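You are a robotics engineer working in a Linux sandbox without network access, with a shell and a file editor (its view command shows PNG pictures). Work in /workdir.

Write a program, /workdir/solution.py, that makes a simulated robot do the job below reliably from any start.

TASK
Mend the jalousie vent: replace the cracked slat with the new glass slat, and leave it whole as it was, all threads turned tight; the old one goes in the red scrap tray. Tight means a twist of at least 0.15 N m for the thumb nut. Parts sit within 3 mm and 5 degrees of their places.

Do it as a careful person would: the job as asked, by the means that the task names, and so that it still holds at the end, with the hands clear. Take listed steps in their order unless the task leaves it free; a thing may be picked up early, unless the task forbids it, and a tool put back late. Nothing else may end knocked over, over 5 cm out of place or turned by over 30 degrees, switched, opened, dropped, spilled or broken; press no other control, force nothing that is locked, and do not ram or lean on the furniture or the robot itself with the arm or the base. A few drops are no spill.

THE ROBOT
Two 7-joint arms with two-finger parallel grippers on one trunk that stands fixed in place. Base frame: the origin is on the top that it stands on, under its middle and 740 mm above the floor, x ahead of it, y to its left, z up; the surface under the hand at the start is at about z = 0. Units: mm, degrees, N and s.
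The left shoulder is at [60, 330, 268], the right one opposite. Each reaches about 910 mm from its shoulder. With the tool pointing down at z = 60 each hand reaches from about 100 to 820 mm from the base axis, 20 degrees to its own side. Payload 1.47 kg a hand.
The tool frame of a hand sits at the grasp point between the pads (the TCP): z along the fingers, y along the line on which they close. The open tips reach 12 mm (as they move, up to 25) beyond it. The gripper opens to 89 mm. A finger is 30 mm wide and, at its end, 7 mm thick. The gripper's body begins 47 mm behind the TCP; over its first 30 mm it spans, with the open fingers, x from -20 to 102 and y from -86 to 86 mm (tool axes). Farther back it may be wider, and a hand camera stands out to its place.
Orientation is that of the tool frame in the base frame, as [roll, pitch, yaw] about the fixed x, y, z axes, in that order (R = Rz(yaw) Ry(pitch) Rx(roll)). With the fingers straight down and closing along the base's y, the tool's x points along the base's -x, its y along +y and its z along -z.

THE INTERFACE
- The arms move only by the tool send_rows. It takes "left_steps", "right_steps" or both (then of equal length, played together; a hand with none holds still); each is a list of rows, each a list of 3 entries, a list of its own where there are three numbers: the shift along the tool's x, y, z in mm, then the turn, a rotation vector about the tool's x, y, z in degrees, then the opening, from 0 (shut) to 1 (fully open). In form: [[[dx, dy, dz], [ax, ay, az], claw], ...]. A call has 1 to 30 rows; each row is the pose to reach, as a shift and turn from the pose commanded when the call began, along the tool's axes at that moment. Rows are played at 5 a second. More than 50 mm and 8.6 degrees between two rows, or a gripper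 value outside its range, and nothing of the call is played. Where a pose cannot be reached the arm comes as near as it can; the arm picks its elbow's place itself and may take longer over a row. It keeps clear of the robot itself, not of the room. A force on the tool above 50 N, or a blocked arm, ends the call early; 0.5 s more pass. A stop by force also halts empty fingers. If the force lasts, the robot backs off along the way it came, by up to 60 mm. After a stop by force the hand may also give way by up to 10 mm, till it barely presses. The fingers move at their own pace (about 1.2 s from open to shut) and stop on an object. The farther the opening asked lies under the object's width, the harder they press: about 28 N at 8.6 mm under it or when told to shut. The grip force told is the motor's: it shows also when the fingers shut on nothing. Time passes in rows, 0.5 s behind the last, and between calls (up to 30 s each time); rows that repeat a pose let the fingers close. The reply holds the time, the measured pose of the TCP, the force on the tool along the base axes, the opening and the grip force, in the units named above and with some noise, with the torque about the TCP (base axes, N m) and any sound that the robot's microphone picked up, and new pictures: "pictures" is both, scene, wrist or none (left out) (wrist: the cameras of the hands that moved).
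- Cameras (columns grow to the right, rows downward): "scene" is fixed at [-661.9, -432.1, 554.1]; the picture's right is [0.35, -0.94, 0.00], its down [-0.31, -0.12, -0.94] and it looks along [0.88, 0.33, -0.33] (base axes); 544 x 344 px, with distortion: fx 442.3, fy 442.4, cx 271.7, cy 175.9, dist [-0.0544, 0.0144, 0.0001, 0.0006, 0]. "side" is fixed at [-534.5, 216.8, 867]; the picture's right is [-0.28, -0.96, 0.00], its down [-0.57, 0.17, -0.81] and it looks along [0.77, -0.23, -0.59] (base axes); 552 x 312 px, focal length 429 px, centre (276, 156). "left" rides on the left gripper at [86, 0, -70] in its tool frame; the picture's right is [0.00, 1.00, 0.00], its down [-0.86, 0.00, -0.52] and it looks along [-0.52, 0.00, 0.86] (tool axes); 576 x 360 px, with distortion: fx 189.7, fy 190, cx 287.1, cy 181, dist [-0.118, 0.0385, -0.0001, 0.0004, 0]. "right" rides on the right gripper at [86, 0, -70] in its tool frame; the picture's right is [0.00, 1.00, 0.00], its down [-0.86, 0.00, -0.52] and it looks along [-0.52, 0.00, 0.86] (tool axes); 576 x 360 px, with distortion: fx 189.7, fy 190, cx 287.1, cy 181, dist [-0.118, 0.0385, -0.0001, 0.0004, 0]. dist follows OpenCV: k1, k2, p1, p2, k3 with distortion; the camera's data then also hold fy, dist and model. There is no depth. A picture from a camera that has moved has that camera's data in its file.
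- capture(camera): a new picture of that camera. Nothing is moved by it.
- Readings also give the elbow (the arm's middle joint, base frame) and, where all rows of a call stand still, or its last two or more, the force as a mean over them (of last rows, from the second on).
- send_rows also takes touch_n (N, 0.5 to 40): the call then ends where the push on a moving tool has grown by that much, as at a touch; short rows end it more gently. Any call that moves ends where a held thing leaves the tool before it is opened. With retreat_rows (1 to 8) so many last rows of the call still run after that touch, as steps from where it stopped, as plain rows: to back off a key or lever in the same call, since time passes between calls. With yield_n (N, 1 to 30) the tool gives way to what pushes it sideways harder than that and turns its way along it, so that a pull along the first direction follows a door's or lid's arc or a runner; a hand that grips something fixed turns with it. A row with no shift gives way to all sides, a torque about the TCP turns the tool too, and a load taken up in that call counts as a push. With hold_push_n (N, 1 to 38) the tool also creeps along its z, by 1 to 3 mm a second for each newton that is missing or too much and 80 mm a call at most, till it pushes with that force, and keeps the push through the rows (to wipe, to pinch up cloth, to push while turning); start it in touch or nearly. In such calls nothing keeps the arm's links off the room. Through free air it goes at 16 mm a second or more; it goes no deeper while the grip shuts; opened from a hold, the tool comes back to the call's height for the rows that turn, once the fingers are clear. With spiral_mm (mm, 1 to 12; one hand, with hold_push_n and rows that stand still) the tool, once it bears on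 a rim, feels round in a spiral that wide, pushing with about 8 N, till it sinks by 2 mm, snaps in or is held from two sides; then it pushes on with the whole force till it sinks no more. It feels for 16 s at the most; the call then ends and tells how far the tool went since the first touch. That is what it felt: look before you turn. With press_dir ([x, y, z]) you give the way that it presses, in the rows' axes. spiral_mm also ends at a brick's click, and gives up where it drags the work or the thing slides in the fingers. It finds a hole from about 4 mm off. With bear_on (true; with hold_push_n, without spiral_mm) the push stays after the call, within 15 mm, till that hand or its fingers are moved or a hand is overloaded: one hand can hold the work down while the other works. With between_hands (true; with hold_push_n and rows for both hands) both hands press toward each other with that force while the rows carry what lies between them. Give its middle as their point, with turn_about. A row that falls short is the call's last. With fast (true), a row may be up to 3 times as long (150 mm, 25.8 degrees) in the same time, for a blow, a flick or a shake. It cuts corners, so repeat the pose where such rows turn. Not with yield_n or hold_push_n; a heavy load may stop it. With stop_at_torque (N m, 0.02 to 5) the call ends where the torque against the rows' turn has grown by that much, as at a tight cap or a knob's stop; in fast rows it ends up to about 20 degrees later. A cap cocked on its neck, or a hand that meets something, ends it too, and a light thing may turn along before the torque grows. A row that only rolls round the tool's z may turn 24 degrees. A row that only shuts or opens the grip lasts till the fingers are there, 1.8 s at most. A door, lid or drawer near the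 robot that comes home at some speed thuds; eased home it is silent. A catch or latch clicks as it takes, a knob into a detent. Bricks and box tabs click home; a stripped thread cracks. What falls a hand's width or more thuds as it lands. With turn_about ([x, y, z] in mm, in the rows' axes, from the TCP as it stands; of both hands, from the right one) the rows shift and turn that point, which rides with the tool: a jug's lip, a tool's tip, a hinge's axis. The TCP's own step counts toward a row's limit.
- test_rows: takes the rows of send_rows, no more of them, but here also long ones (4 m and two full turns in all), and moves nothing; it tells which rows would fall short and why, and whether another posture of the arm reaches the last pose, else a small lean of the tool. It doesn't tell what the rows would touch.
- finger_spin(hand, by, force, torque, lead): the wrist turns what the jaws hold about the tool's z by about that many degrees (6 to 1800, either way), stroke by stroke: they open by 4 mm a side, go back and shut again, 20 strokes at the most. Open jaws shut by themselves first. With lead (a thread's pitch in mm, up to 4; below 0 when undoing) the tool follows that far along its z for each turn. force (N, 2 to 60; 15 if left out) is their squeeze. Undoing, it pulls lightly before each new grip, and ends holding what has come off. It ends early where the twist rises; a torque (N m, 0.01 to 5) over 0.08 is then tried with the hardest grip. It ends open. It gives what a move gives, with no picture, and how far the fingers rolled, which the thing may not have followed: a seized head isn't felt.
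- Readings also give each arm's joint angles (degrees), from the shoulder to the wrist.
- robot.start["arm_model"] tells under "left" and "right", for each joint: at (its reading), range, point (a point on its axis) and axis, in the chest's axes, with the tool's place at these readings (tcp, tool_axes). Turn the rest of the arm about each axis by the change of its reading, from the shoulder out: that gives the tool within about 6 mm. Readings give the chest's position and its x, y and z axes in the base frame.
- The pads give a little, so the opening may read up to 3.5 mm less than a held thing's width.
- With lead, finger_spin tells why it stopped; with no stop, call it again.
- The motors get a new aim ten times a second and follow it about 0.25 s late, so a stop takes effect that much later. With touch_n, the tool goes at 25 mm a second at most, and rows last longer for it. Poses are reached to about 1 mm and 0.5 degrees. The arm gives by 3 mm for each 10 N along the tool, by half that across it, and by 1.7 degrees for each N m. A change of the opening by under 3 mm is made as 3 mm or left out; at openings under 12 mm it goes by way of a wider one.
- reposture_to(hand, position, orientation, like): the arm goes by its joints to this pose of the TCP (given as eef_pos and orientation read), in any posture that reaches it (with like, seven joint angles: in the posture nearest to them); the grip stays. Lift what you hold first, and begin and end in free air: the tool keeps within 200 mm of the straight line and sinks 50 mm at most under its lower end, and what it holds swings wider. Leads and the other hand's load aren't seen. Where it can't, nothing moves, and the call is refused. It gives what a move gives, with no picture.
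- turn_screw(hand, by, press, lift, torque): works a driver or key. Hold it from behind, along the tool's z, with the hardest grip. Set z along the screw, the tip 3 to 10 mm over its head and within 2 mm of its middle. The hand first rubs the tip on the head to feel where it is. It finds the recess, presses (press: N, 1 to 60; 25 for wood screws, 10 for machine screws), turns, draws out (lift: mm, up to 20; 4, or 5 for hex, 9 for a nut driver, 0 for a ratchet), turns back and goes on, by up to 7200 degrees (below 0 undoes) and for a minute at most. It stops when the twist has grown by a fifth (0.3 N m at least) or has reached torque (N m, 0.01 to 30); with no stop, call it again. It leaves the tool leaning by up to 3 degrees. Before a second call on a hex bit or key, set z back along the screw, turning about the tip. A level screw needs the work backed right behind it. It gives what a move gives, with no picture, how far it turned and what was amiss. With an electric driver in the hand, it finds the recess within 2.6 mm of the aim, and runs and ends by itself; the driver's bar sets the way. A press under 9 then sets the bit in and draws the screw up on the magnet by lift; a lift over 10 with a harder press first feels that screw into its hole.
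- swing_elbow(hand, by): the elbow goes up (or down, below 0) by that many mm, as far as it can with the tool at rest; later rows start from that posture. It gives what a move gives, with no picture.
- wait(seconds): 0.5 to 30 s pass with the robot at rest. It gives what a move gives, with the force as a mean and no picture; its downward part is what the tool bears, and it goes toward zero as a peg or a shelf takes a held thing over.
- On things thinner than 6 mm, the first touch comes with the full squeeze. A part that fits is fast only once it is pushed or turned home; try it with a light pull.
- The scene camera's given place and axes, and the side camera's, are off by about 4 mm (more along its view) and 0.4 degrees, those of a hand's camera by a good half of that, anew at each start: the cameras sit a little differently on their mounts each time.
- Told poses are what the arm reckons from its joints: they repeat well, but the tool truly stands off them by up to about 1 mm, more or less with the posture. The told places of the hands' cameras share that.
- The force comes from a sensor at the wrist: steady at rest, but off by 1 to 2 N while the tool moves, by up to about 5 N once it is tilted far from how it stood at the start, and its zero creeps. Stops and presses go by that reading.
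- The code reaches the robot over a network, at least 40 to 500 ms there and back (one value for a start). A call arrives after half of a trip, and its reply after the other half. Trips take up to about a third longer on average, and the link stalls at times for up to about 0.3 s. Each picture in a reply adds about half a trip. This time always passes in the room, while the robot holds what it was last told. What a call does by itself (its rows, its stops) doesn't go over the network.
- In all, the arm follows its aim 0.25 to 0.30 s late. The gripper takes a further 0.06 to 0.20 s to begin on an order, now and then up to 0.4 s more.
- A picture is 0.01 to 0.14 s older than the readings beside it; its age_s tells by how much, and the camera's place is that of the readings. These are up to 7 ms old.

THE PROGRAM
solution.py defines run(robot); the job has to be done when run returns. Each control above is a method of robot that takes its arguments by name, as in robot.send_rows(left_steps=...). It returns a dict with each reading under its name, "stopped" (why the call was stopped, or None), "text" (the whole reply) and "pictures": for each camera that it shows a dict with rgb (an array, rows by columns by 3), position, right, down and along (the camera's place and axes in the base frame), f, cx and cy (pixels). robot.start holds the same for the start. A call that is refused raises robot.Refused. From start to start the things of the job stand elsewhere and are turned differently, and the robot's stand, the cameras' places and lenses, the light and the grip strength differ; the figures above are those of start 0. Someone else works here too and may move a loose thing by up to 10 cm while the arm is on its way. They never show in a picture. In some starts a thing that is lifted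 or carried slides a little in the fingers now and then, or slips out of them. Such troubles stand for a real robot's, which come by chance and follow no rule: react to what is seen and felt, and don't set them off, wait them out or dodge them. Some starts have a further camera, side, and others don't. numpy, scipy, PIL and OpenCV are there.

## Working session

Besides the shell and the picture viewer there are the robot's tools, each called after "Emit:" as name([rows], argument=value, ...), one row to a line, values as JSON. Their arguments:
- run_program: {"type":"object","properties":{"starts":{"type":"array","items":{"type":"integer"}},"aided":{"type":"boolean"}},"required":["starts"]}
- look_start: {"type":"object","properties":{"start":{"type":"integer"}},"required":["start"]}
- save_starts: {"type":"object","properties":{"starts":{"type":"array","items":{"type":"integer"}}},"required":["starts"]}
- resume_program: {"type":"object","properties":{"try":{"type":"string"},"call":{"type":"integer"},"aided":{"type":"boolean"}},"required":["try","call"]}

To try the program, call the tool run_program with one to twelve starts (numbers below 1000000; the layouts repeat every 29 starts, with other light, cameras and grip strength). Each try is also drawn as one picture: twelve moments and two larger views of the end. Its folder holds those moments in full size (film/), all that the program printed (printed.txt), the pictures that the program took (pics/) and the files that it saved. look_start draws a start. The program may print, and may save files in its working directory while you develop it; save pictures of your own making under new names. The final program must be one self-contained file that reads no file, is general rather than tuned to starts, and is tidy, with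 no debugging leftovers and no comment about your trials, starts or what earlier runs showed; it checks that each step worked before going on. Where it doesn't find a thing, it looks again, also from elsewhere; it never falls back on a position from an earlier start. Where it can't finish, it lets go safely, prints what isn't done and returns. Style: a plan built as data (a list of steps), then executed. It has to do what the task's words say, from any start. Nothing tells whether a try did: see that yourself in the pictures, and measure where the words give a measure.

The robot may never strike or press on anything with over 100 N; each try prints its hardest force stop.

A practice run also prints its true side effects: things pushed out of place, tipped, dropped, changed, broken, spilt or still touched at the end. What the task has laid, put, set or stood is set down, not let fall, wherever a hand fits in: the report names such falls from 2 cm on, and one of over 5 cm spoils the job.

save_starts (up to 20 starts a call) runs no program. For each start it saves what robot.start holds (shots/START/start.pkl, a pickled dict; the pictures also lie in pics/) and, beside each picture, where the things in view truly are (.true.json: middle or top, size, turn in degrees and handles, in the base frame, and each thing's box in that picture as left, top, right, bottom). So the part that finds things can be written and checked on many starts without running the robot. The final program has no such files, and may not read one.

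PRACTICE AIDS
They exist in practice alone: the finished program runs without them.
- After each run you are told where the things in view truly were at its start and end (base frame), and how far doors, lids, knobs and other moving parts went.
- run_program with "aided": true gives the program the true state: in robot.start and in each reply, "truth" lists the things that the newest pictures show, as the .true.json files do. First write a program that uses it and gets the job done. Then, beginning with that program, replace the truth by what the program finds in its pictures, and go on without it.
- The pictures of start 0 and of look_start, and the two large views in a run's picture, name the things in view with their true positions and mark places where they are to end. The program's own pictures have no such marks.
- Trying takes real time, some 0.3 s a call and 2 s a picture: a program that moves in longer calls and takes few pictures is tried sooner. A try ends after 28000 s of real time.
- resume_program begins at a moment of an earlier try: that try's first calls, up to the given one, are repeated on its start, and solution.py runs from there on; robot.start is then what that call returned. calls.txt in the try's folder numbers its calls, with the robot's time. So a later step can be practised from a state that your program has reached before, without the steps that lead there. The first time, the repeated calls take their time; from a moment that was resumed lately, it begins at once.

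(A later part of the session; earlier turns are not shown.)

```bash
cd /workdir; cat src/60_worker.py
```

```text
# ---------------------------------------------------------------- choosing hands and grasps

DETOUR, FORK = 20.0, 55.0


class Chooser:
    """Chooses the hand, the grasp and the lane for each leg of a part's way."""

    def __init__(self, scene, planner, table):
        self.scene, self.planner, self.table = scene, planner, table

    def rate(self, hand, part, lanes, **options):
        obstacles, openings = self.scene.obstacles(part), [part.kind.approach(lane.grasp) for lane in lanes]
        rated = [self.planner.rate(hand, [lane for lane, own in zip(lanes, openings) if own == opening], opening, obstacles, **options)
                 for opening in set(openings)]
        return sorted(itertools.chain(*rated), key=lambda lane: lane.cost)

    def puts(self, hand, part, target, grasps):
        """For each of the grasps that serves, by its identity, the best lane into the target."""
        seats = target.seats(hand, part)
        lanes = [lane for seat, cost in seats for grasp in grasps for lane in target.lanes_in(part, seat, grasp, cost)]
        return {id(lane.grasp): lane for lane in reversed(self.rate(hand, part, lanes))}

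    def put(self, hand, part, target):
        return next(iter(self.puts(hand, part, target, [part.grasp]).values()), None)

    def takes(self, part, held, puts):
        """The grasps with which the other hand can take over a part that is held so, each with its cost, the best first."""
        options = []
        for grasp, alike in itertools.product(part.kind.grasps, part.kind.alike):
            room = room_between_grippers(part, held, alike @ grasp)
            if room > 16:
                onward = puts[id(grasp)].cost if id(grasp) in puts else DETOUR
                options.append((onward + max(35 - room, 0) / 8, alike, grasp))
        return sorted(options, key=lambda option: option[0])

    def pick(self, part, target, preferred):
        """The hand and the lane to take the part with, or None. The grasp has to serve for the target, or else for the table."""
        lanes = [lane for seat, cost in part.kind.either_way(part.pose) for grasp, more in part.place.grasps(part)
                 for lane in part.place.lanes_out(part, seat, grasp, cost + more)]
        picks = {hand: self.rate(hand, part, lanes) for hand in self.planner.hands.values()}
        usual = list(part.kind.grasps) if part.kind is SLAT else []
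        puts = {hand: self.puts(hand, part, target, {id(grasp): grasp for grasp in usual + [lane.grasp for lane in own[:25]]}.values())
                for hand, own in picks.items()}
        options = []
        for hand, lane in ((hand, lane) for hand, own in picks.items() for lane in own):
            cost = lane.cost + 0.5 * (hand is not preferred) + abs((lane.grasp @ shift(z=PAD))[0, 3]) / 20 + tilt_of(lane.grasp @ DOWN) / 60
            if id(lane.grasp) in puts[hand]:
                options.append((cost + puts[hand][id(lane.grasp)].cost, hand, lane))
            elif part.kind is SLAT:
                takes = self.takes(part, lane.grasp, puts[self.planner.other(hand)])
                options.append((cost + DETOUR / 2 + (takes[0][0] if takes else 2 * DETOUR), hand, lane))
        if not options:
            return None if target is self.table else self.pick(part, self.table, preferred)
        return min(options, key=lambda option: option[0])[1:]

    def midair(self, giver, part, taken):
        """Poses for the held part, with their costs, in which each hand comes at it from its own side."""
        own, other = (carry(grasp, (0, 0, -170)) for grasp in (part.grasp, taken))
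        middle, left = (part.grasp + taken)[:3, 3] / 2, unit(own - other) * giver.arm.side
        ahead = unit(np.cross(left, (own + other) / 2 - middle))
        meeting = np.eye(4)
        meeting[:3] = np.column_stack([ahead, left, np.cross(ahead, left), middle])
        choices = lattice((300, 390, 480), (-160, -80, 0, 80, 160), (110, 180, 260, 340))
        poses = np.array([flat(x, y, yaw, z) @ turn(y=-lean) @ inverse(meeting)
                          for x, y, z in choices for yaw in (-30, 0, 30) for lean in (0, 35)])
        skins = carry_each(poses, part.kind.skin)
        room = np.minimum(self.scene.obstacles(part).distance(skins), skins[..., 2]).min(axis=1)
        return [(pose, self.planner.hazard(skin) / 2) for pose, skin, free in zip(poses, skins, room) if free > 35]

    def meeting(self, giver, part, target):
        """The lanes of the hand that holds the part out, and of the one that takes it on toward the target."""
        taker, options = self.planner.other(giver), []
        for onward, alike, grasp in self.takes(part, part.grasp, self.puts(taker, part, target, part.kind.grasps)):
            if options and onward > min(option[0] for option in options) - 2:
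                break
            takes = [Lane(seat @ alike, grasp, -grasp[:3, 2], 50.0, cost) for seat, cost in self.midair(giver, part, alike @ grasp)]
            shows = [Lane(take.seat @ inverse(alike), part.grasp, -part.grasp[:3, 2], 50.0, take.cost)
                     for take in self.rate(taker, part, takes)]
            for show in self.rate(giver, part, shows)[:12]:
                takes = self.rate(taker, part, [Lane(show.seat @ alike, grasp, -grasp[:3, 2], 50.0)], other_joints=giver.arm.reach(show))
                options += [(onward + show.cost + take.cost, show, take) for take in takes]
        if not options:
            raise Trouble(f"the {part.name} can't be handed over")
        return min(options, key=lambda option: option[0])[1:]

    def viewpoint(self, hand, spot, lowest):
        """The best lane for the hand to roll its camera round over the spot, or None."""
        inward = unit((hand.arm.shoulder - spot) * (1, 1, 0))
        lanes = [Lane(flat(*(spot + inward * back)[:2], yaw, lowest + more), DOWN, UP, 0.0, (abs(back) + more) / 200, sweep=144)
                 for back in (-150, -70, 0, 60, 120, 200) for more in (0, 60, 140, 220) for yaw in range(0, 360, 30)]
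        return next(iter(self.planner.rate(hand, lanes, hand.opening, self.scene.obstacles())), None)

    def either_hand(self, thing, lanes, opening):
        """The hand that follows one of the lanes to the thing best, and that lane."""
        options = [(hand, lane) for hand in self.planner.hands.values()
                   for lane in self.planner.rate(hand, lanes, opening, self.scene.obstacles(thing))]
        if not options:
            raise Trouble(f"neither hand can get at the {thing.name}")
        return min(options, key=lambda option: option[1].cost)

    def raising(self, leaflet):
        """The hand and the lane that bring the open jaws round the top edge of a toppled leaflet, and swing it up."""
        lanes = []
        for along, skew, roll in itertools.product(range(-180, 181, 15), (-30, 0, 30), (0, 180)):
            def fork(share, back=0.0):
                edge = leaflet.pose @ tipped(-TOPPLED * share) @ BOARD[0] @ shift(along, 138 + back)
                return edge @ turn(x=120 + (skew - 30) * share) @ turn(z=roll)

            swing = tuple(map(fork, np.linspace(0, 1, 11)))
            lanes.append(Lane(np.eye(4), fork(0, back=60), UP, 100.0, abs(abs(along) - 150) / 100, onward=swing))
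        return self.either_hand(leaflet, lanes, FORK)

    def drawing(self, part):
        """The hand and the lane that set the shut fingertips on a part, and draw it to where it has more room."""
        skin, others = carry(part.pose, part.kind.skin), self.scene.obstacles(part)

        def room(points):
            return np.min([others.distance(points), beyond_balls(points, self.planner.fixed), 60 - self.planner.beyond_table(points)])

        ways = [carry(turn(z=yaw), (length, 0, 0)) for yaw in range(0, 360, 15) for length in (25, 50)]
        way = max(ways, key=lambda way: sum(room(skin + way * share) for share in (0.2, 0.6, 1)))
        top, axis = shift(*skin.mean(axis=0)[:2], skin[:, 2].max()), unit(np.cross(UP, way))
        tools = [shift(*unit(way) * off) @ top @ turn(*axis * lean) @ flat(0, 0, yaw, finger_tip(0)) @ DOWN
                 for off in (0, 7) for lean in (0, 12, 24, 36) for yaw in range(0, 360, 20)]
        lanes = [Lane(np.eye(4), tool, UP, 60.0, tilt_of(tool @ DOWN) / 20, onward=(shift(*way) @ tool,)) for tool in tools]
        return self.either_hand(part, lanes, 0.0)


# ---------------------------------------------------------------- doing the job

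SAFE_HEIGHT = 380.0
ATTEMPTS, MOST_STEPS = 14, 44


class Worker:
    """Moves parts from place to place, and puts right what goes amiss on the way."""

    def __init__(self, robot):
        self.robot, self.scene = robot, Scene()
        self.hands = {name: Hand(robot, name) for name in HANDS}
        self.hand = self.hands["right"]
        self.planner = Planner(self.scene, self.hands)
        self.table = Table(self.scene, self.planner)
        self.choose = Chooser(self.scene, self.planner, self.table)
        self.places = {"table": self.table, "scrap tray": Tray(self.scene, self.scene.tray)}
        for name, kind in (("first nut", Stud), ("second nut", Stud), ("keeper bar", Posts), ("new slat", Holder)):
            self.note_home(self.scene[name], kind)

    def note_home(self, part, kind):
        part.place = self.places[f"{part.name}'s seat"] = kind(self.scene, part.bearer, part.local.copy())

    def change_to(self, hand):
        self.planner.park(self.planner.other(hand))
        self.hand = hand

    def go_to(self, hand, lane, opening):
        self.change_to(hand)
        hand.set_jaws(opening)
        self.planner.travel(hand, lane.joints)

    def park_both(self):
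        try:
            self.planner.park(self.hands["left"])
        except Trouble:
            self.planner.park(self.hands["right"])
        for hand in self.hands.values():
            self.planner.park(hand)

    # Looking around

    def glance(self):
        """The views of all the cameras as they stand."""
        fixed = [name for name in self.robot.start["pictures"] if name not in HANDS]
        return [View(self.robot.capture(camera=name)["pictures"][name]) for name in fixed] + [hand.look() for hand in self.hands.values()]

    def overviews(self):
        """Gives ever more views of the table: from the room, from the parked hands and from further out."""
        self.park_both()
        views = self.glance()
        for x, y, yaw in ((500, 170, -20), (440, 260, 35)):
            for hand in self.hands.values():
                hand.move(flat(x, y * hand.arm.side, yaw * hand.arm.side, 420) @ DOWN @ turn(y=30))
                views.append(hand.look())
                self.planner.park(hand)
            yield views

    def watch_leaflet(self):
        """Someone may shift the leaflet, which is tall enough to be in the arms' way."""
        leaflet = self.scene.leaflet
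        if leaflet.pose is not None:
            found = self.scene.find(leaflet, self.glance(), leaflet.pose[:2, 3] - 130, leaflet.pose[:2, 3] + 130)
            if found and apart(found.pose, leaflet.pose)[1] < 45:
                leaflet.local = found.pose

    def survey(self):
        if len(self.scene.standing()) == 4:
            return
        for hand in self.hands.values():
            hand.move(raised(hand.pose, max(SAFE_HEIGHT - hand.pose[2, 3], 0)))
        if not any(self.scene.find_all(views) for views in self.overviews()):
            missing = [thing.name for thing in self.scene.things if thing.local is None]
            if missing != ["leaflet"]:
                raise Trouble(f"the {' and the '.join(missing)} can't be found")

    def raise_leaflet(self):
        """Stands the leaflet up if it has toppled over. What it has hidden has to be found anew."""
        leaflet = self.scene.leaflet
        if leaflet.pose is None or tilt_of(leaflet.pose) < 30:
            return
        hand, lane = self.choose.raising(leaflet)
        self.go_to(hand, lane, FORK)
        for pose in lane.poses()[1:]:
            hand.exit = Exit(-pose[:3, 2], carry(pose, (0, 0, -80)), FORK, hand.force)
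            if hand.move(pose, pace=5, touch_n=10):
                raise Trouble("something is in the way")
        leaflet.local = levelled(leaflet.pose @ tipped(-TOPPLED))
        self.get_clear()
        self.park_both()
        if self.scene.find_toppled_leaflet(self.glance()):
            raise Trouble("the leaflet doesn't stay up")
        for thing in (self.scene.frame, self.scene.holder):
            thing.lose()

    def viewpoints(self, spot, height=200):
        """The hands that can look at the spot from close by, each with its lane, the best first."""
        options = [(hand, self.choose.viewpoint(hand, spot, height)) for hand in self.hands.values()]
        options = sorted((option for option in options if option[1]), key=lambda option: option[1].cost)
        if not options:
            raise Trouble("neither hand can get close enough to look")
        return options

    def look_around(self, hand, lane):
        """Views from three sides."""
        self.go_to(hand, lane, hand.opening)
        views = []
        for roll in (-0.5, 1, -0.5):
            hand.roll(roll * lane.sweep)
            views.append(hand.look())
        return views

    def inspect_vent(self):
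        """Measures the vent with each hand, which also shows how its camera sits, and finds the cracked slat."""
        frame, all_views = self.scene.frame, []
        for hand, lane in reversed(self.viewpoints(frame.pose[:3, 3])):
            hand.mount = np.eye(4)
            views = self.look_around(hand, lane)
            self.scene.follow(frame, views[-1:], far=True)
            found = self.scene.measure(frame, levelled(frame.pose), views, ON_TABLE, (10, 6, 3, 2, 2), with_mount=True)
            if found.convincing:
                frame.local, hand.mount = found.pose, found.mount
                for view in views:
                    view.pose = view.told @ hand.mount
                all_views += views
        if not all_views:
            self.find_again(frame)
        slat = self.scene.taped_slat(all_views)
        if not slat:
            raise Trouble("no slat is seen to be cracked")
        slat.name = "cracked slat"
        for slat in self.scene.slats:
            self.note_home(slat, Clips)

    def find_again(self, thing):
        """For a thing that isn't where it was seen: looks for it all over the table, and has the step begun again."""
        self.get_clear()
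        if isinstance(thing.kind, Part):
            thing.lose()
        else:
            close = self.hand.look()
            sightings = (self.scene.find(thing, [close, *views], *WHOLE_TABLE) for views in self.overviews())
            thing.local = next((found.pose for found in sightings if found and apart(found.pose, thing.pose)[0] > 8), thing.local)
        raise Trouble(f"the {thing.name} isn't where it was seen")

    def search_around(self, part, spot, reach, height, views):
        """Adds views from that height over the spot to the earlier ones, and looks for the part in all of them."""
        views += self.look_around(*self.viewpoints(spot, height)[0])
        found = self.scene.measure(self.scene.frame, levelled(self.scene.frame.pose), views, ON_TABLE, (10, 6, 3, 2))
        if found.convincing:
            self.scene.frame.local = found.pose
        seats = [place.base.pose @ place.seat for place in self.places.values() if place.kind is part.kind]
        return self.scene.find_lost(part, views, spot, reach, seats)

    def recover(self, part):
        """Finds a part that has got away, and notes the seat that it may have fallen into."""
        if part.pose is not None:
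            part.lose()
        views = []
        pose = self.search_around(part, (part.last_seen @ part.kind.middle)[:3, 3] * (1, 1, 0.3), 200, 200, views)
        if pose is None:
            sightings = (self.scene.find_lost(part, wide, vec(500, 0, 0), 650) for wide in self.overviews())
            pose, views = next((pose for pose in sightings if pose is not None), None), []
        if pose is not None:
            pose = self.search_around(part, (pose @ part.kind.middle)[:3, 3], 80, 100 + part.kind.size[0] / 4, views)
        if pose is None:
            raise Trouble(f"the {part.name} can't be found")
        seats = ((place, place.holds(part, pose)) for place in self.places.values())
        place, seat = next((option for option in seats if option[1] is not None), (Anywhere(self.scene), pose))
        part.rest(seat, place.base, place)

    # Moving a part

    def check_grip(self, part, *views):
        """Measures the part in the jaws anew. If it has gone far, its way has to be planned anew."""
        before = part.pose
        self.scene.follow_in_jaws(part, views)
        if np.any(np.greater(apart(before, part.pose), (20, 8))):
            raise Trouble(f"the {part.name} has slid in the fingers")

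    def aim(self, place, anchor, lane, far=False):
        """Looks, and moves the lane's seat along with the thing that it lies on."""
        view = self.hand.look()
        if anchor:
            before, seat = anchor.pose, lane.seat
            if not place.follow(self.hand, anchor, view, far):
                self.find_again(anchor)
            lane.seat = anchor.pose @ inverse(before) @ seat
            if np.any(np.greater(apart(seat, lane.seat), (20, 12) if far else (6, 4))):
                raise Trouble(f"the {anchor.name} has moved")
        if self.hand.load:
            self.check_grip(self.hand.load, view)
            lane.grasp = self.hand.load.grasp

    def close_in(self, part, place, anchor, lane, distance):
        """Takes the tool down the lane by sight, to that distance from the seat."""
        hand = self.hand
        self.planner.travel(hand, lane.joints)
        self.aim(place, anchor, lane, far=True)
        hand.move(lane.tool(lane.depth))
        hand.exit = Exit(lane.way, hand.pose[:3, 3], part.kind.approach(lane.grasp), hand.force)
        touched = hand.move(lane.tool(distance), pace=4, touch_n=6)
        if anchor:
            if touched:
                raise Trouble("something is in the way")
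            self.aim(place, anchor, lane)
            hand.settle(lane.tool(distance))

    def get_clear(self):
        """Backs out of the lane that the hand is in. A part that sticks there is left there."""
        hand = self.hand
        if hand.exit is None:
            return
        way = hand.exit.way
        if not hand.load:
            hand.set_jaws(max(hand.opening, hand.exit.opening))
        for _ in range(4):
            start = hand.pose
            if not hand.move(shift(*way * ((hand.exit.end - start[:3, 3]) @ way)) @ start, pace=4, touch_n=7):
                hand.exit = None
                return
            if (hand.exit.force - hand.force) @ way > 6 or apart(start, hand.pose)[0] < 2:
                break
        hand.move(start, pace=2, touch_n=9)
        if hand.load:
            hand.let_go()
        raise Trouble(f"the {hand.name} hand is caught")

    def hindrances(self, part):
        """What has to come off the vent to get at a part that lies by one of its slats, each with the name of its place."""
        seated = [(other, name) for name, place in self.places.items() for other in self.scene.things
                  if other.place is place and other.bearer is self.scene.frame and other is not part]
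        skin = carry(part.pose, part.kind.skin)
        gap, slat = min(((SLAT.body.at(other.pose).distance(skin).min(), (other.name, name))
                         for other, name in seated if other.kind is SLAT), default=(math.inf, None))
        return [(other.name, name) for kind in (NUT, BAR) for other, name in seated if other.kind is kind] + [slat] if gap < 30 else []

    def draw_out(self, part):
        hand, lane = self.choose.drawing(part)
        self.go_to(hand, lane, 0.0)
        hand.exit = Exit(UP, hand.pose[:3, 3], 0.0, hand.force)
        part.lose()
        if hand.move(lane.tool(-20), pace=2.5, touch_n=3):
            goal = lane.onward[0] @ inverse(lane.tool(0)) @ hand.pose
            hand.move(goal, pace=4, hold_push_n=6, press_dir=(-UP @ hand.pose[:3, :3]).tolist())

    def make_room(self, part):
        """For a part that no hand can take: others make way for it in the vent, or else it is drawn into the open."""
        if self.scene.within_vent((part.pose @ part.kind.middle)[:3, 3]) > 0 and self.hindrances(part):
            raise InTheWay(part.name, self.hindrances(part))
        if part.bearer is None and carry(part.pose, part.kind.skin)[:, 2].min() < 8:
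            self.draw_out(part)

    def fetch(self, part, target):
        choice = self.choose.pick(part, target, self.hand)
        if not choice:
            self.make_room(part)
            raise Trouble(f"neither hand can take the {part.name} as it lies")
        hand, lane = choice
        self.change_to(hand)
        hand.set_jaws(part.kind.approach(lane.grasp))
        self.close_in(part, part.place, part.bearer or part, lane, 5)
        if hand.move(lane.tool(0), pace=2, touch_n=5):
            hand.move(shift(*lane.way * 1.5) @ hand.pose)
        part.place.free(hand, part, lane)
        self.get_clear()

    def hand_over(self, part, target):
        giver, taker = self.hand, self.planner.other(self.hand)
        giver.tries += 1
        show, take = self.choose.meeting(giver, part, target)
        self.planner.travel(giver, giver.arm.reach(show))
        taker.set_jaws(part.kind.approach(take.grasp))
        self.planner.travel(taker, take.joints)
        try:
            self.check_grip(part, giver.look(taker), taker.look(giver))
            take.seat = part.pose @ inverse(show.seat) @ take.seat
            taker.settle(take.tool(take.depth))
            if taker.move(take.tool(0), pace=3, touch_n=5):
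                raise Trouble(f"the {taker.name} hand doesn't get round the {part.name}")
            taker.settle(take.tool(0))
            taker.set_jaws(part.kind.squeeze(take.grasp))
            if not taker.feels(part, take.grasp):
                raise Trouble(f"the {taker.name} hand has missed the {part.name}")
            giver.let_go()
            taker.take(part, take.seat, take.grasp)
            self.hand = taker
        finally:
            empty = self.planner.other(self.hand)
            empty.set_jaws(max(empty.opening, part.kind.approach(take.grasp)))
            empty.move(empty.pose @ shift(z=-take.depth), pace=5)
            self.planner.park(empty)

    def deliver(self, part, target):
        """Puts the held part in the target, if need be with the other hand. If it won't go in as it is held, it is set down."""
        self.scene.follow_in_jaws(part, [self.hand.look()])
        if self.hand.tries >= TRIES_WITH_ONE_GRIP and target is not self.table:
            self.set_down()
            raise Trouble(f"the {part.name} has to be taken anew")
        for _ in range(3):
            lane = self.choose.put(self.hand, part, target)
            if lane or part.kind is not SLAT:
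                break
            self.hand_over(part, target)
        if not lane:
            self.hand.tries = TRIES_WITH_ONE_GRIP
            raise Trouble(f"the {part.name} can't be put there as it is held")
        self.hand.tries += 1
        self.close_in(part, target, target.base, lane, target.near)
        target.enter(self.hand, part, lane)
        self.get_clear()
        if part.place is target and target.shows(part, self.hand.look()):
            return
        self.recover(part)
        if part.place is not target and not target.will_do(part):
            raise Trouble(f"the {part.name} doesn't lie as it should")

    def move_part(self, part, target):
        part, target = self.scene[part], self.places[target]
        self.watch_leaflet()
        if self.hand.load is not part:
            if part.pose is None or isinstance(part.place, Anywhere):
                self.recover(part)
            if target.will_do(part):
                return
            self.fetch(part, target)
        self.deliver(part, target)

    def set_down(self):
        if self.hand.load:
            self.deliver(self.hand.load, self.table)

    def let_down(self):
        """Lowers what the hand still holds onto whatever is under it, and lets go."""
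        hand = self.hand
        if hand.load:
            hand.exit = Exit(UP, hand.pose[:3, 3], 0.0, hand.force)
            if not hand.move(raised(hand.pose, -hand.pose[2, 3]), pace=4, touch_n=3):
                raise Trouble(f"nothing bears the {hand.load.name}")
            hand.let_go()
            self.get_clear()

    def attempt(self, action, *arguments):
        """Does the action, and if it meets with trouble, again in other postures. Tells whether it got done."""
        self.planner.shunned.clear()
        for _ in range(ATTEMPTS):
            try:
                self.get_clear()
                action(self, *arguments)
                return True
            except (Trouble, self.robot.Refused) as trouble:
                print(f"  trouble: {trouble}")
                self.planner.shunned.append((self.hand, self.hand.joints))
        return False


PLAN = [
    ("find the vent, the new slat and the scrap tray", Worker.survey),
    ("stand the leaflet up, should it have toppled", Worker.raise_leaflet),
    ("find what was hidden", Worker.survey),
    ("find the cracked slat", Worker.inspect_vent),
    ("undo the first thumb nut", Worker.move_part, "first nut", "table"),
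    ("undo the second thumb nut", Worker.move_part, "second nut", "table"),
    ("take the keeper bar off", Worker.move_part, "keeper bar", "table"),
    ("lay the cracked slat in the scrap tray", Worker.move_part, "cracked slat", "scrap tray"),
    ("fit the new slat", Worker.move_part, "new slat", "cracked slat's seat"),
    ("put the keeper bar back", Worker.move_part, "keeper bar", "keeper bar's seat"),
    ("tighten the first thumb nut", Worker.move_part, "first nut", "first nut's seat"),
    ("tighten the second thumb nut", Worker.move_part, "second nut", "second nut's seat"),
]


def detour(step, part, hindrances):
    """The steps that lay the hindrances aside, do the step and put them back. A nut waits on the table till they are back."""
    def aside(name):
        return f"lay the {name} aside", Worker.move_part, name, "table"

    clearing = [aside(name) for name, _ in hindrances]
    restoring = [(f"put the {name} back", Worker.move_part, name, place) for name, place in reversed(hindrances)]
    return clearing + ([aside(part)] + restoring + [step] if len(hindrances) > 1 else [step] + restoring)


def run(robot):
    worker, steps = Worker(robot), list(PLAN)
    for _ in range(MOST_STEPS):
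        words, *step = steps[0]
        print(words)
        try:
            if not worker.attempt(*step):
                break
            del steps[0]
        except InTheWay as blocked:
            steps[:1] = detour(steps[0], *blocked.args)
        if not steps:
            break
    undone = [words for words, *_ in steps]
    if not (worker.attempt(Worker.set_down) or worker.attempt(Worker.let_down)):
        undone.append("let go")
    if not worker.attempt(Worker.park_both):
        undone.append("take the hands clear")
    print(f"Not done: {'; '.join(undone)}." if undone else "The vent is mended.")
```

```bash
cd /workdir; cat src/50_places.py
```

```text
# ---------------------------------------------------------------- the places of the parts

class Place:
    """Where a part sits on its base. The tool waits depth mm out of the seat, and aims anew near mm out of it."""
    kind, depth, near, loose = None, 60.0, 8.0, 0.0

    def __init__(self, scene, base=None, seat=None):
        self.scene, self.base, self.seat = scene, base, seat

    def seats(self, hand, part):
        """The poses that the part may be given here, each with its cost."""
        return part.kind.either_way(self.base.pose @ self.seat)

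    def grasps(self, part):
        """The grasps that the part may be taken from here with, each with its cost."""
        odd = part.kind.odd_grasps if self.seat is None else ()
        return [(grasp, 0.0) for grasp in part.kind.grasps] + [(grasp, 6.0) for grasp in odd]

    def way(self):
        return UP if self.seat is None else (self.base.pose @ self.seat)[:3, 2]

    def lanes_in(self, part, seat, grasp, cost=0.0):
        return [Lane(seat, grasp, self.way() @ seat[:3, :3], self.depth, cost)]

    def lanes_out(self, part, seat, grasp, cost):
        return self.lanes_in(part, seat, grasp, cost)

    def follow(self, hand, anchor, view, far):
        return self.scene.follow(anchor, [view], far)

    def height(self, part, lane):
        return (part.pose[:3, 3] - lane.seat[:3, 3]) @ lane.way

    def lower(self, hand, lane, height, pace=1.5, touch=3.0):
        """Moves the held part toward that height over its seat. Tells whether it touched something on the way."""
        return hand.move(lane.out(height) @ hand.load.grasp, pace, touch_n=touch)

    def expect_seated(self, part, lane, within):
        if self.height(part, lane) > within:
            raise Trouble(f"the {part.name} stops {self.height(part, lane):.0f} mm short of its seat")

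    def free(self, hand, part, lane):
        """With the open jaws around the part: makes it the hand's load."""
        hand.set_jaws(part.kind.squeeze(lane.grasp))
        hand.expect_between_jaws(part, lane.grasp)
        hand.take(part, lane.seat, lane.grasp)

    def enter(self, hand, part, lane):
        """With the part held near its seat: seats it and lets go."""
        if not self.lower(hand, lane, -10):
            raise Trouble(f"nothing bears the {part.name}")
        self.expect_seated(part, lane, within=10)
        hand.let_go(self, lane.seat)

    def shows(self, part, view):
        """Whether the view shows the part where it was put."""
        found = self.scene.confirm(part, view)
        return (found.convincing or found.support > 0.2) and np.all(np.less(apart(part.pose, found.pose), (5, 8)))

    def will_do(self, part):
        """Whether a part that was meant for this place may stay as it has been found."""
        return False

    def holds(self, part, pose):
        """The part's pose in this place, if a part found in that pose has fallen into it, or else None."""
        if part.kind is not self.kind or any(thing.place is self for thing in self.scene.things):
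            return None
        seat = self.base.pose @ self.seat
        for alike in part.kind.alike:
            x, y, z, *lean = six_of(inverse(seat) @ pose @ alike)
            if math.hypot(x, y) < 4 and -5 < z < self.loose + 5 and np.linalg.norm(lean) < (25 if part.kind is NUT else 4):
                return seat @ shift(z=self.loose * (z > self.loose / 2))
        return None


class Holder(Place):
    """The slot that the new slat stands in. From its lane the slat shows edge-on, so the hand also looks from one side."""
    kind, depth, aside, side_view = SLAT, 55.0, 35.0, None

    def lanes_out(self, part, seat, grasp, cost):
        return [dataclasses.replace(lane, sweep=2 * self.aside) for lane in self.lanes_in(part, seat, grasp, cost)]

    def follow(self, hand, anchor, view, far):
        if far:
            hand.roll(self.aside)
            self.side_view = hand.look()
            hand.roll(-self.aside)
        return self.scene.follow(anchor, [view, self.side_view], far)


class Anywhere(Place):
    """Where a part has fallen. It is drawn out the way that it catches least on the other things."""

    def lanes_out(self, part, seat, grasp, cost):
        """The jaws may also come at a slat's faces more steeply than it lies, and line it up as they shut."""
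        pads, lanes = grasp @ shift(z=PAD), self.ways_out(part, seat, grasp, cost)
        if lanes and part.kind.width(grasp) < 10:
            skewed = min((seat @ pads @ turn(x=14 * side) @ inverse(pads) for side in SIDES), key=lambda pose: (pose @ grasp)[2, 2])
            lanes += self.ways_out(part, skewed, grasp, cost + 4)
        return lanes

    def ways_out(self, part, seat, grasp, cost):
        tool = seat @ grasp
        if tool[2, 2] > 0:
            return []
        upward = unit(UP - tool[2, 1] * tool[:3, 1] - 0.1 * tool[:3, 2])
        skin, others, lanes = carry(seat, part.kind.skin), self.scene.others(part), []
        for way, depth in itertools.product((upward, -tool[:3, 2]), (60.0, 110.0)):
            path = np.r_[np.linspace(0, depth, 7)[:, None] * way, depth * way + vec(25, 50)[:, None] * UP]
            sunk = np.maximum(-others.distance(skin + path[:, None]), 0)
            snag = np.maximum(sunk - sunk[0], 0).sum() / 10
            lanes.append(Lane(seat, grasp, way @ seat[:3, :3], depth, cost + snag + depth / 300))
        return [min(lanes[:2], key=lambda lane: lane.cost), min(lanes[2:], key=lambda lane: lane.cost)]

    def follow(self, hand, anchor, view, far):
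        found = self.scene.confirm(anchor, view)
        return found.fill > 0.3 and apart(anchor.pose, found.pose)[0] < 12


class Ground(Place):
    """A level surface. A part that the tool can't set on it squarely is set down leaning, and eased down."""

    def will_do(self, part):
        return part.place is self

    def lay_down(self, hand, part, lane, place=None, seat=None):
        self.lower(hand, lane, -3)
        self.expect_seated(part, lane, within=14)
        hand.let_go(place, seat)
        hand.set_jaws(min(hand.opening + 8, FULL_OPENING))
        closing = hand.pose[:3, 1]
        hand.move(shift(*unit(UP - closing * closing[2]) * 26) @ hand.pose, pace=3, touch_n=8)


class Table(Ground):
    """Any free spot on the table, near the vent."""

    def __init__(self, scene, planner):
        super().__init__(scene)
        self.planner = planner

    def seats(self, hand, part):
        frame, tray = self.scene.frame.pose, self.scene.tray
        spots = carry(frame, lattice(np.arange(-480, 481, 30), np.arange(-480, 481, 30), 0))
        spots = spots[np.abs(np.linalg.norm(spots - hand.arm.shoulder * (1, 1, 0), axis=1) - 440) < 220]
        yaws = yaw_of(frame) + np.arange(0, 360, 90 if part.kind is NUT else 30)
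        lying = lattice(np.linspace(-0.5, 0.5, 9) * part.kind.size[0], vec(-0.5, 0, 0.5) * max(part.kind.size[1:]), 0)
        outlines = np.array([carry(turn(z=yaw), lying) for yaw in yaws])
        points = spots[:, None, None] + outlines
        room = np.minimum(self.scene.obstacles(part).distance(points), tray.kind.body.at(tray.pose).distance(points) - 60).min(axis=-1)
        by_robot = beyond_balls(points, self.planner.fixed).min(axis=-1)
        beyond = self.planner.beyond_table(spots[:, None, None] + 0.7 * outlines).max(axis=-1)
        way = np.linalg.norm(spots - part.pose[:3, 3], axis=1) / 300 + 2 * self.planner.hazard(np.linspace(part.pose[:3, 3], spots, 12, axis=1))
        cramped = 3 * (90 - room) if part.kind is SLAT else 70 - room
        costs = np.maximum([cramped, 130 - by_robot, beyond + 40], 0).sum(axis=0) / 40 + way[:, None] - way.min()
        costs[(room < 18) | (by_robot < 38) | (beyond > 0)] = math.inf
        best = np.column_stack(np.unravel_index(np.argsort(costs, axis=None)[:300], costs.shape))
        return [(flat(*spots[i, :2], yaws[k]), costs[i, k]) for i, k in best if costs[i, k] < math.inf]

    def lanes_in(self, part, seat, grasp, cost=0.0):
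        lanes = []
        for rank, rest in enumerate(part.kind.rests):
            lean = tilt_of(rest @ grasp @ DOWN)
            if lean < 68 and len(lanes) < 2:
                skin, fingers = carry(rest, part.kind.skin), finger_balls(part.kind.approach(grasp))
                tips = np.min(carry(rest @ grasp, fingers[:, :3])[:, 2] - fingers[:, 3])
                foot = np.r_[skin.mean(axis=0)[:2], min(skin[:, 2].min() - (lean > 30) * 3, tips + 1)]
                lanes += super().lanes_in(part, seat @ shift(*-foot) @ rest, grasp, cost + rank)
                if lean < 30:
                    break
        return lanes

    def lanes_out(self, part, seat, grasp, cost):
        return super().lanes_in(part, seat, grasp, cost)

    def expect_seated(self, part, lane, within):
        """A part that has been hard to get rid of is left where it first touches."""
        if part.bearer.tries <= TRIES_WITH_ONE_GRIP:
            super().expect_seated(part, lane, within)

    def enter(self, hand, part, lane):
        if part.kind is SLAT or tilt_of(lane.seat) > 10 or lane.seat[2, 3] > 1:
            self.lay_down(hand, part, lane)
        else:
            super().enter(hand, part, lane)
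            part.local = levelled(lane.seat)

    def shows(self, part, view):
        return self.scene.follow(part, [view])

    def will_do(self, part):
        skin = carry(part.pose, part.kind.skin)
        return part.place is self or part.kind is SLAT and skin[:, 2].max() < 15 < self.scene.boxes(part).distance(skin).min()

    def holds(self, part, pose):
        lying = min((pose @ flip for flip in part.kind.alike[::part.kind.turns]), key=tilt_of)
        in_the_open = tilt_of(lying) < 12 and abs(lying[2, 3]) < 4 and self.scene.within_vent(lying[:3, 3]) < 0
        return levelled(lying) if part.kind is not SLAT and in_the_open else None


class Tray(Ground):
    """A slat is stood on its edge by one long wall of the tray, leaning far over."""
    depth, near = 70.0, 12.0

    def seats(self, hand, part):
        return [(self.base.pose @ side @ turn(z=yaw) @ shift(43 - 1.2 * abs(yaw), 0, 6.5 + lift) @ turn(y=-lean) @ turn(z=90) @ alike,
                 max(50 - lean, 0) / 10 + lift / 6 + abs(yaw) / 20)
                for side in TRAY.alike for alike in SLAT.alike for yaw in (0, -7, 7)
                for lean, lift in ((35, 0), (45, 0), (52, 0), (58, 8), (64, 16))]

    def enter(self, hand, part, lane):
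        self.lay_down(hand, part, lane, self, self.base.pose @ flat(0, 0, 90, 7) @ turn(x=90) @ inverse(SLAT.middle))

    def shows(self, part, view):
        floor = carry(self.base.pose, lattice(np.linspace(-45, 45, 10), np.linspace(-80, 80, 17), 10))
        glass, red = (evidence([view], colour, floor, self.scene.boxes(part)).sum() for colour in ("glass", "red"))
        return glass > 0.3 * (glass + red)

    def holds(self, part, pose):
        x, y, z = np.abs((inverse(self.base.pose) @ pose @ part.kind.middle)[:3, 3])
        return pose if part.name == "cracked slat" and x < 30 and y < 40 and z < 30 else None


class Clips(Place):
    """The pair of clips on the rails that hold one slat."""
    kind, depth, near = SLAT, 90.0, 46.0

    def enter(self, hand, part, lane):
        if not self.lower(hand, lane, 7, pace=2.5, touch=6):
            self.lower(hand, lane, -10, touch=5)
        self.expect_seated(part, lane, within=20)
        hand.let_go(self, lane.seat)


class Posts(Place):
    """The keeper bar rests on two posts, with their studs through its holes."""
    tips = STUD_TOP - POST_TOP
    kind, depth, near = BAR, tips + 35, tips + 4

    def enter(self, hand, part, lane):
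        if self.lower(hand, lane, self.tips - 10, pace=1.2):
            hand.feel_for_hole(push=5, radius=3)
        if self.height(part, lane) > 2:
            self.lower(hand, lane, -5, touch=4)
        self.expect_seated(part, lane, within=7)
        hand.let_go(self, self.base.pose @ self.seat)


class Stud(Place):
    """A thumb nut on its stud. The hand turns it in strokes, and lets it guide where the next stroke begins."""
    tip = STUD_TOP - BAR_TOP
    kind, depth, near, loose = NUT, tip + 35, tip + 4, THREAD
    pitch, loose_jaws, tight, most_turns = 1.0, 38.0, 0.24, 12

    def lanes_in(self, part, seat, grasp, cost=0.0):
        straight = super().lanes_in(part, seat, grasp, cost)[0]
        return [dataclasses.replace(straight, sweep=sweep, cost=cost + 120 / sweep)
                for sweep in (240, 168, 96, 48) if tilt_of(grasp @ DOWN) < 12]

    def stroke(self, hand, part, lane, degrees, **options):
        """Grips the nut and turns it. Tells whether the twist ended that, and how far the nut bends the tool aside."""
        rest, hand.opening = hand.force, part.kind.squeeze(lane.grasp)
        stopped = hand.roll(degrees, self.pitch, **options)
        hand.expect_between_jaws(part, lane.grasp)
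        return stopped, hand.strain_from(rest)

    def swing_back(self, hand, part, degrees, aside=vec(0, 0, 0)):
        hand.opening = self.loose_jaws
        lower = (inverse(hand.pose) @ part.pose @ part.kind.grasps[0])[2, 3]
        hand.roll(degrees, aside=aside * (0.7, 0.7, 1) + lower * UP)

    def free(self, hand, part, lane):
        self.swing_back(hand, part, lane.sweep / 2)
        for _ in range(math.ceil(self.most_turns * 360 / lane.sweep)):
            rest = hand.force
            _, aside = self.stroke(hand, part, lane, -lane.sweep)
            turned = hand.pose
            hand.play([vec(0, 0, -1.5, 0, 0, 0)] * 2)
            if hand.strain_from(rest)[2] < 0.6 and not hand.move(raised(turned, 7), pace=1, touch_n=4):
                hand.take(part, self.base.pose @ self.seat @ shift(z=THREAD + 7), lane.grasp)
                return
            part.local[2, 3] = min(part.local[2, 3] + self.pitch * lane.sweep / 360, BAR_TOP + THREAD)
            self.swing_back(hand, part, lane.sweep, np.r_[aside[:2], hand.strain_from(rest)[2]])
        raise Trouble(f"the {part.name} doesn't come off")

    def enter(self, hand, part, lane):
        self.lower(hand, lane, THREAD - 1.5, pace=1.2)
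        if self.height(part, lane) > THREAD + 2:
            hand.feel_for_hole(push=4, radius=3)
        self.expect_seated(part, lane, within=THREAD + 2.5)
        hand.let_go(self, lane.out(THREAD))
        self.scene.follow(self.base, [hand.look()])
        hand.settle(part.pose @ part.kind.grasps[0])
        self.tighten(hand, part, lane)

    def tighten(self, hand, part, lane):
        """Turns till the twist stops a stroke, and proves that by a slow one that is stopped as well."""
        self.swing_back(hand, part, -lane.sweep / 2)
        stopped = False
        for _ in range(math.ceil(self.most_turns * 360 / lane.sweep)):
            start, proving = hand.pose, stopped
            degrees = min(lane.sweep, 48) if proving else lane.sweep
            stopped, aside = self.stroke(hand, part, lane, degrees, pace=4 if proving else 24, stop_at_torque=self.tight)
            angle = wrap(six_of(inverse(start) @ hand.pose)[5] - degrees / 2) + degrees / 2
            part.local[2, 3] = max(part.local[2, 3] - self.pitch * angle / 360, BAR_TOP)
            if proving and stopped:
                if part.local[2, 3] > BAR_TOP + THREAD / 2:
                    raise Trouble(f"the {part.name} jams before it is down")
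                part.local[2, 3] = BAR_TOP
                return
            self.swing_back(hand, part, -angle, aside)
        raise Trouble(f"the {part.name} doesn't get tight")
```

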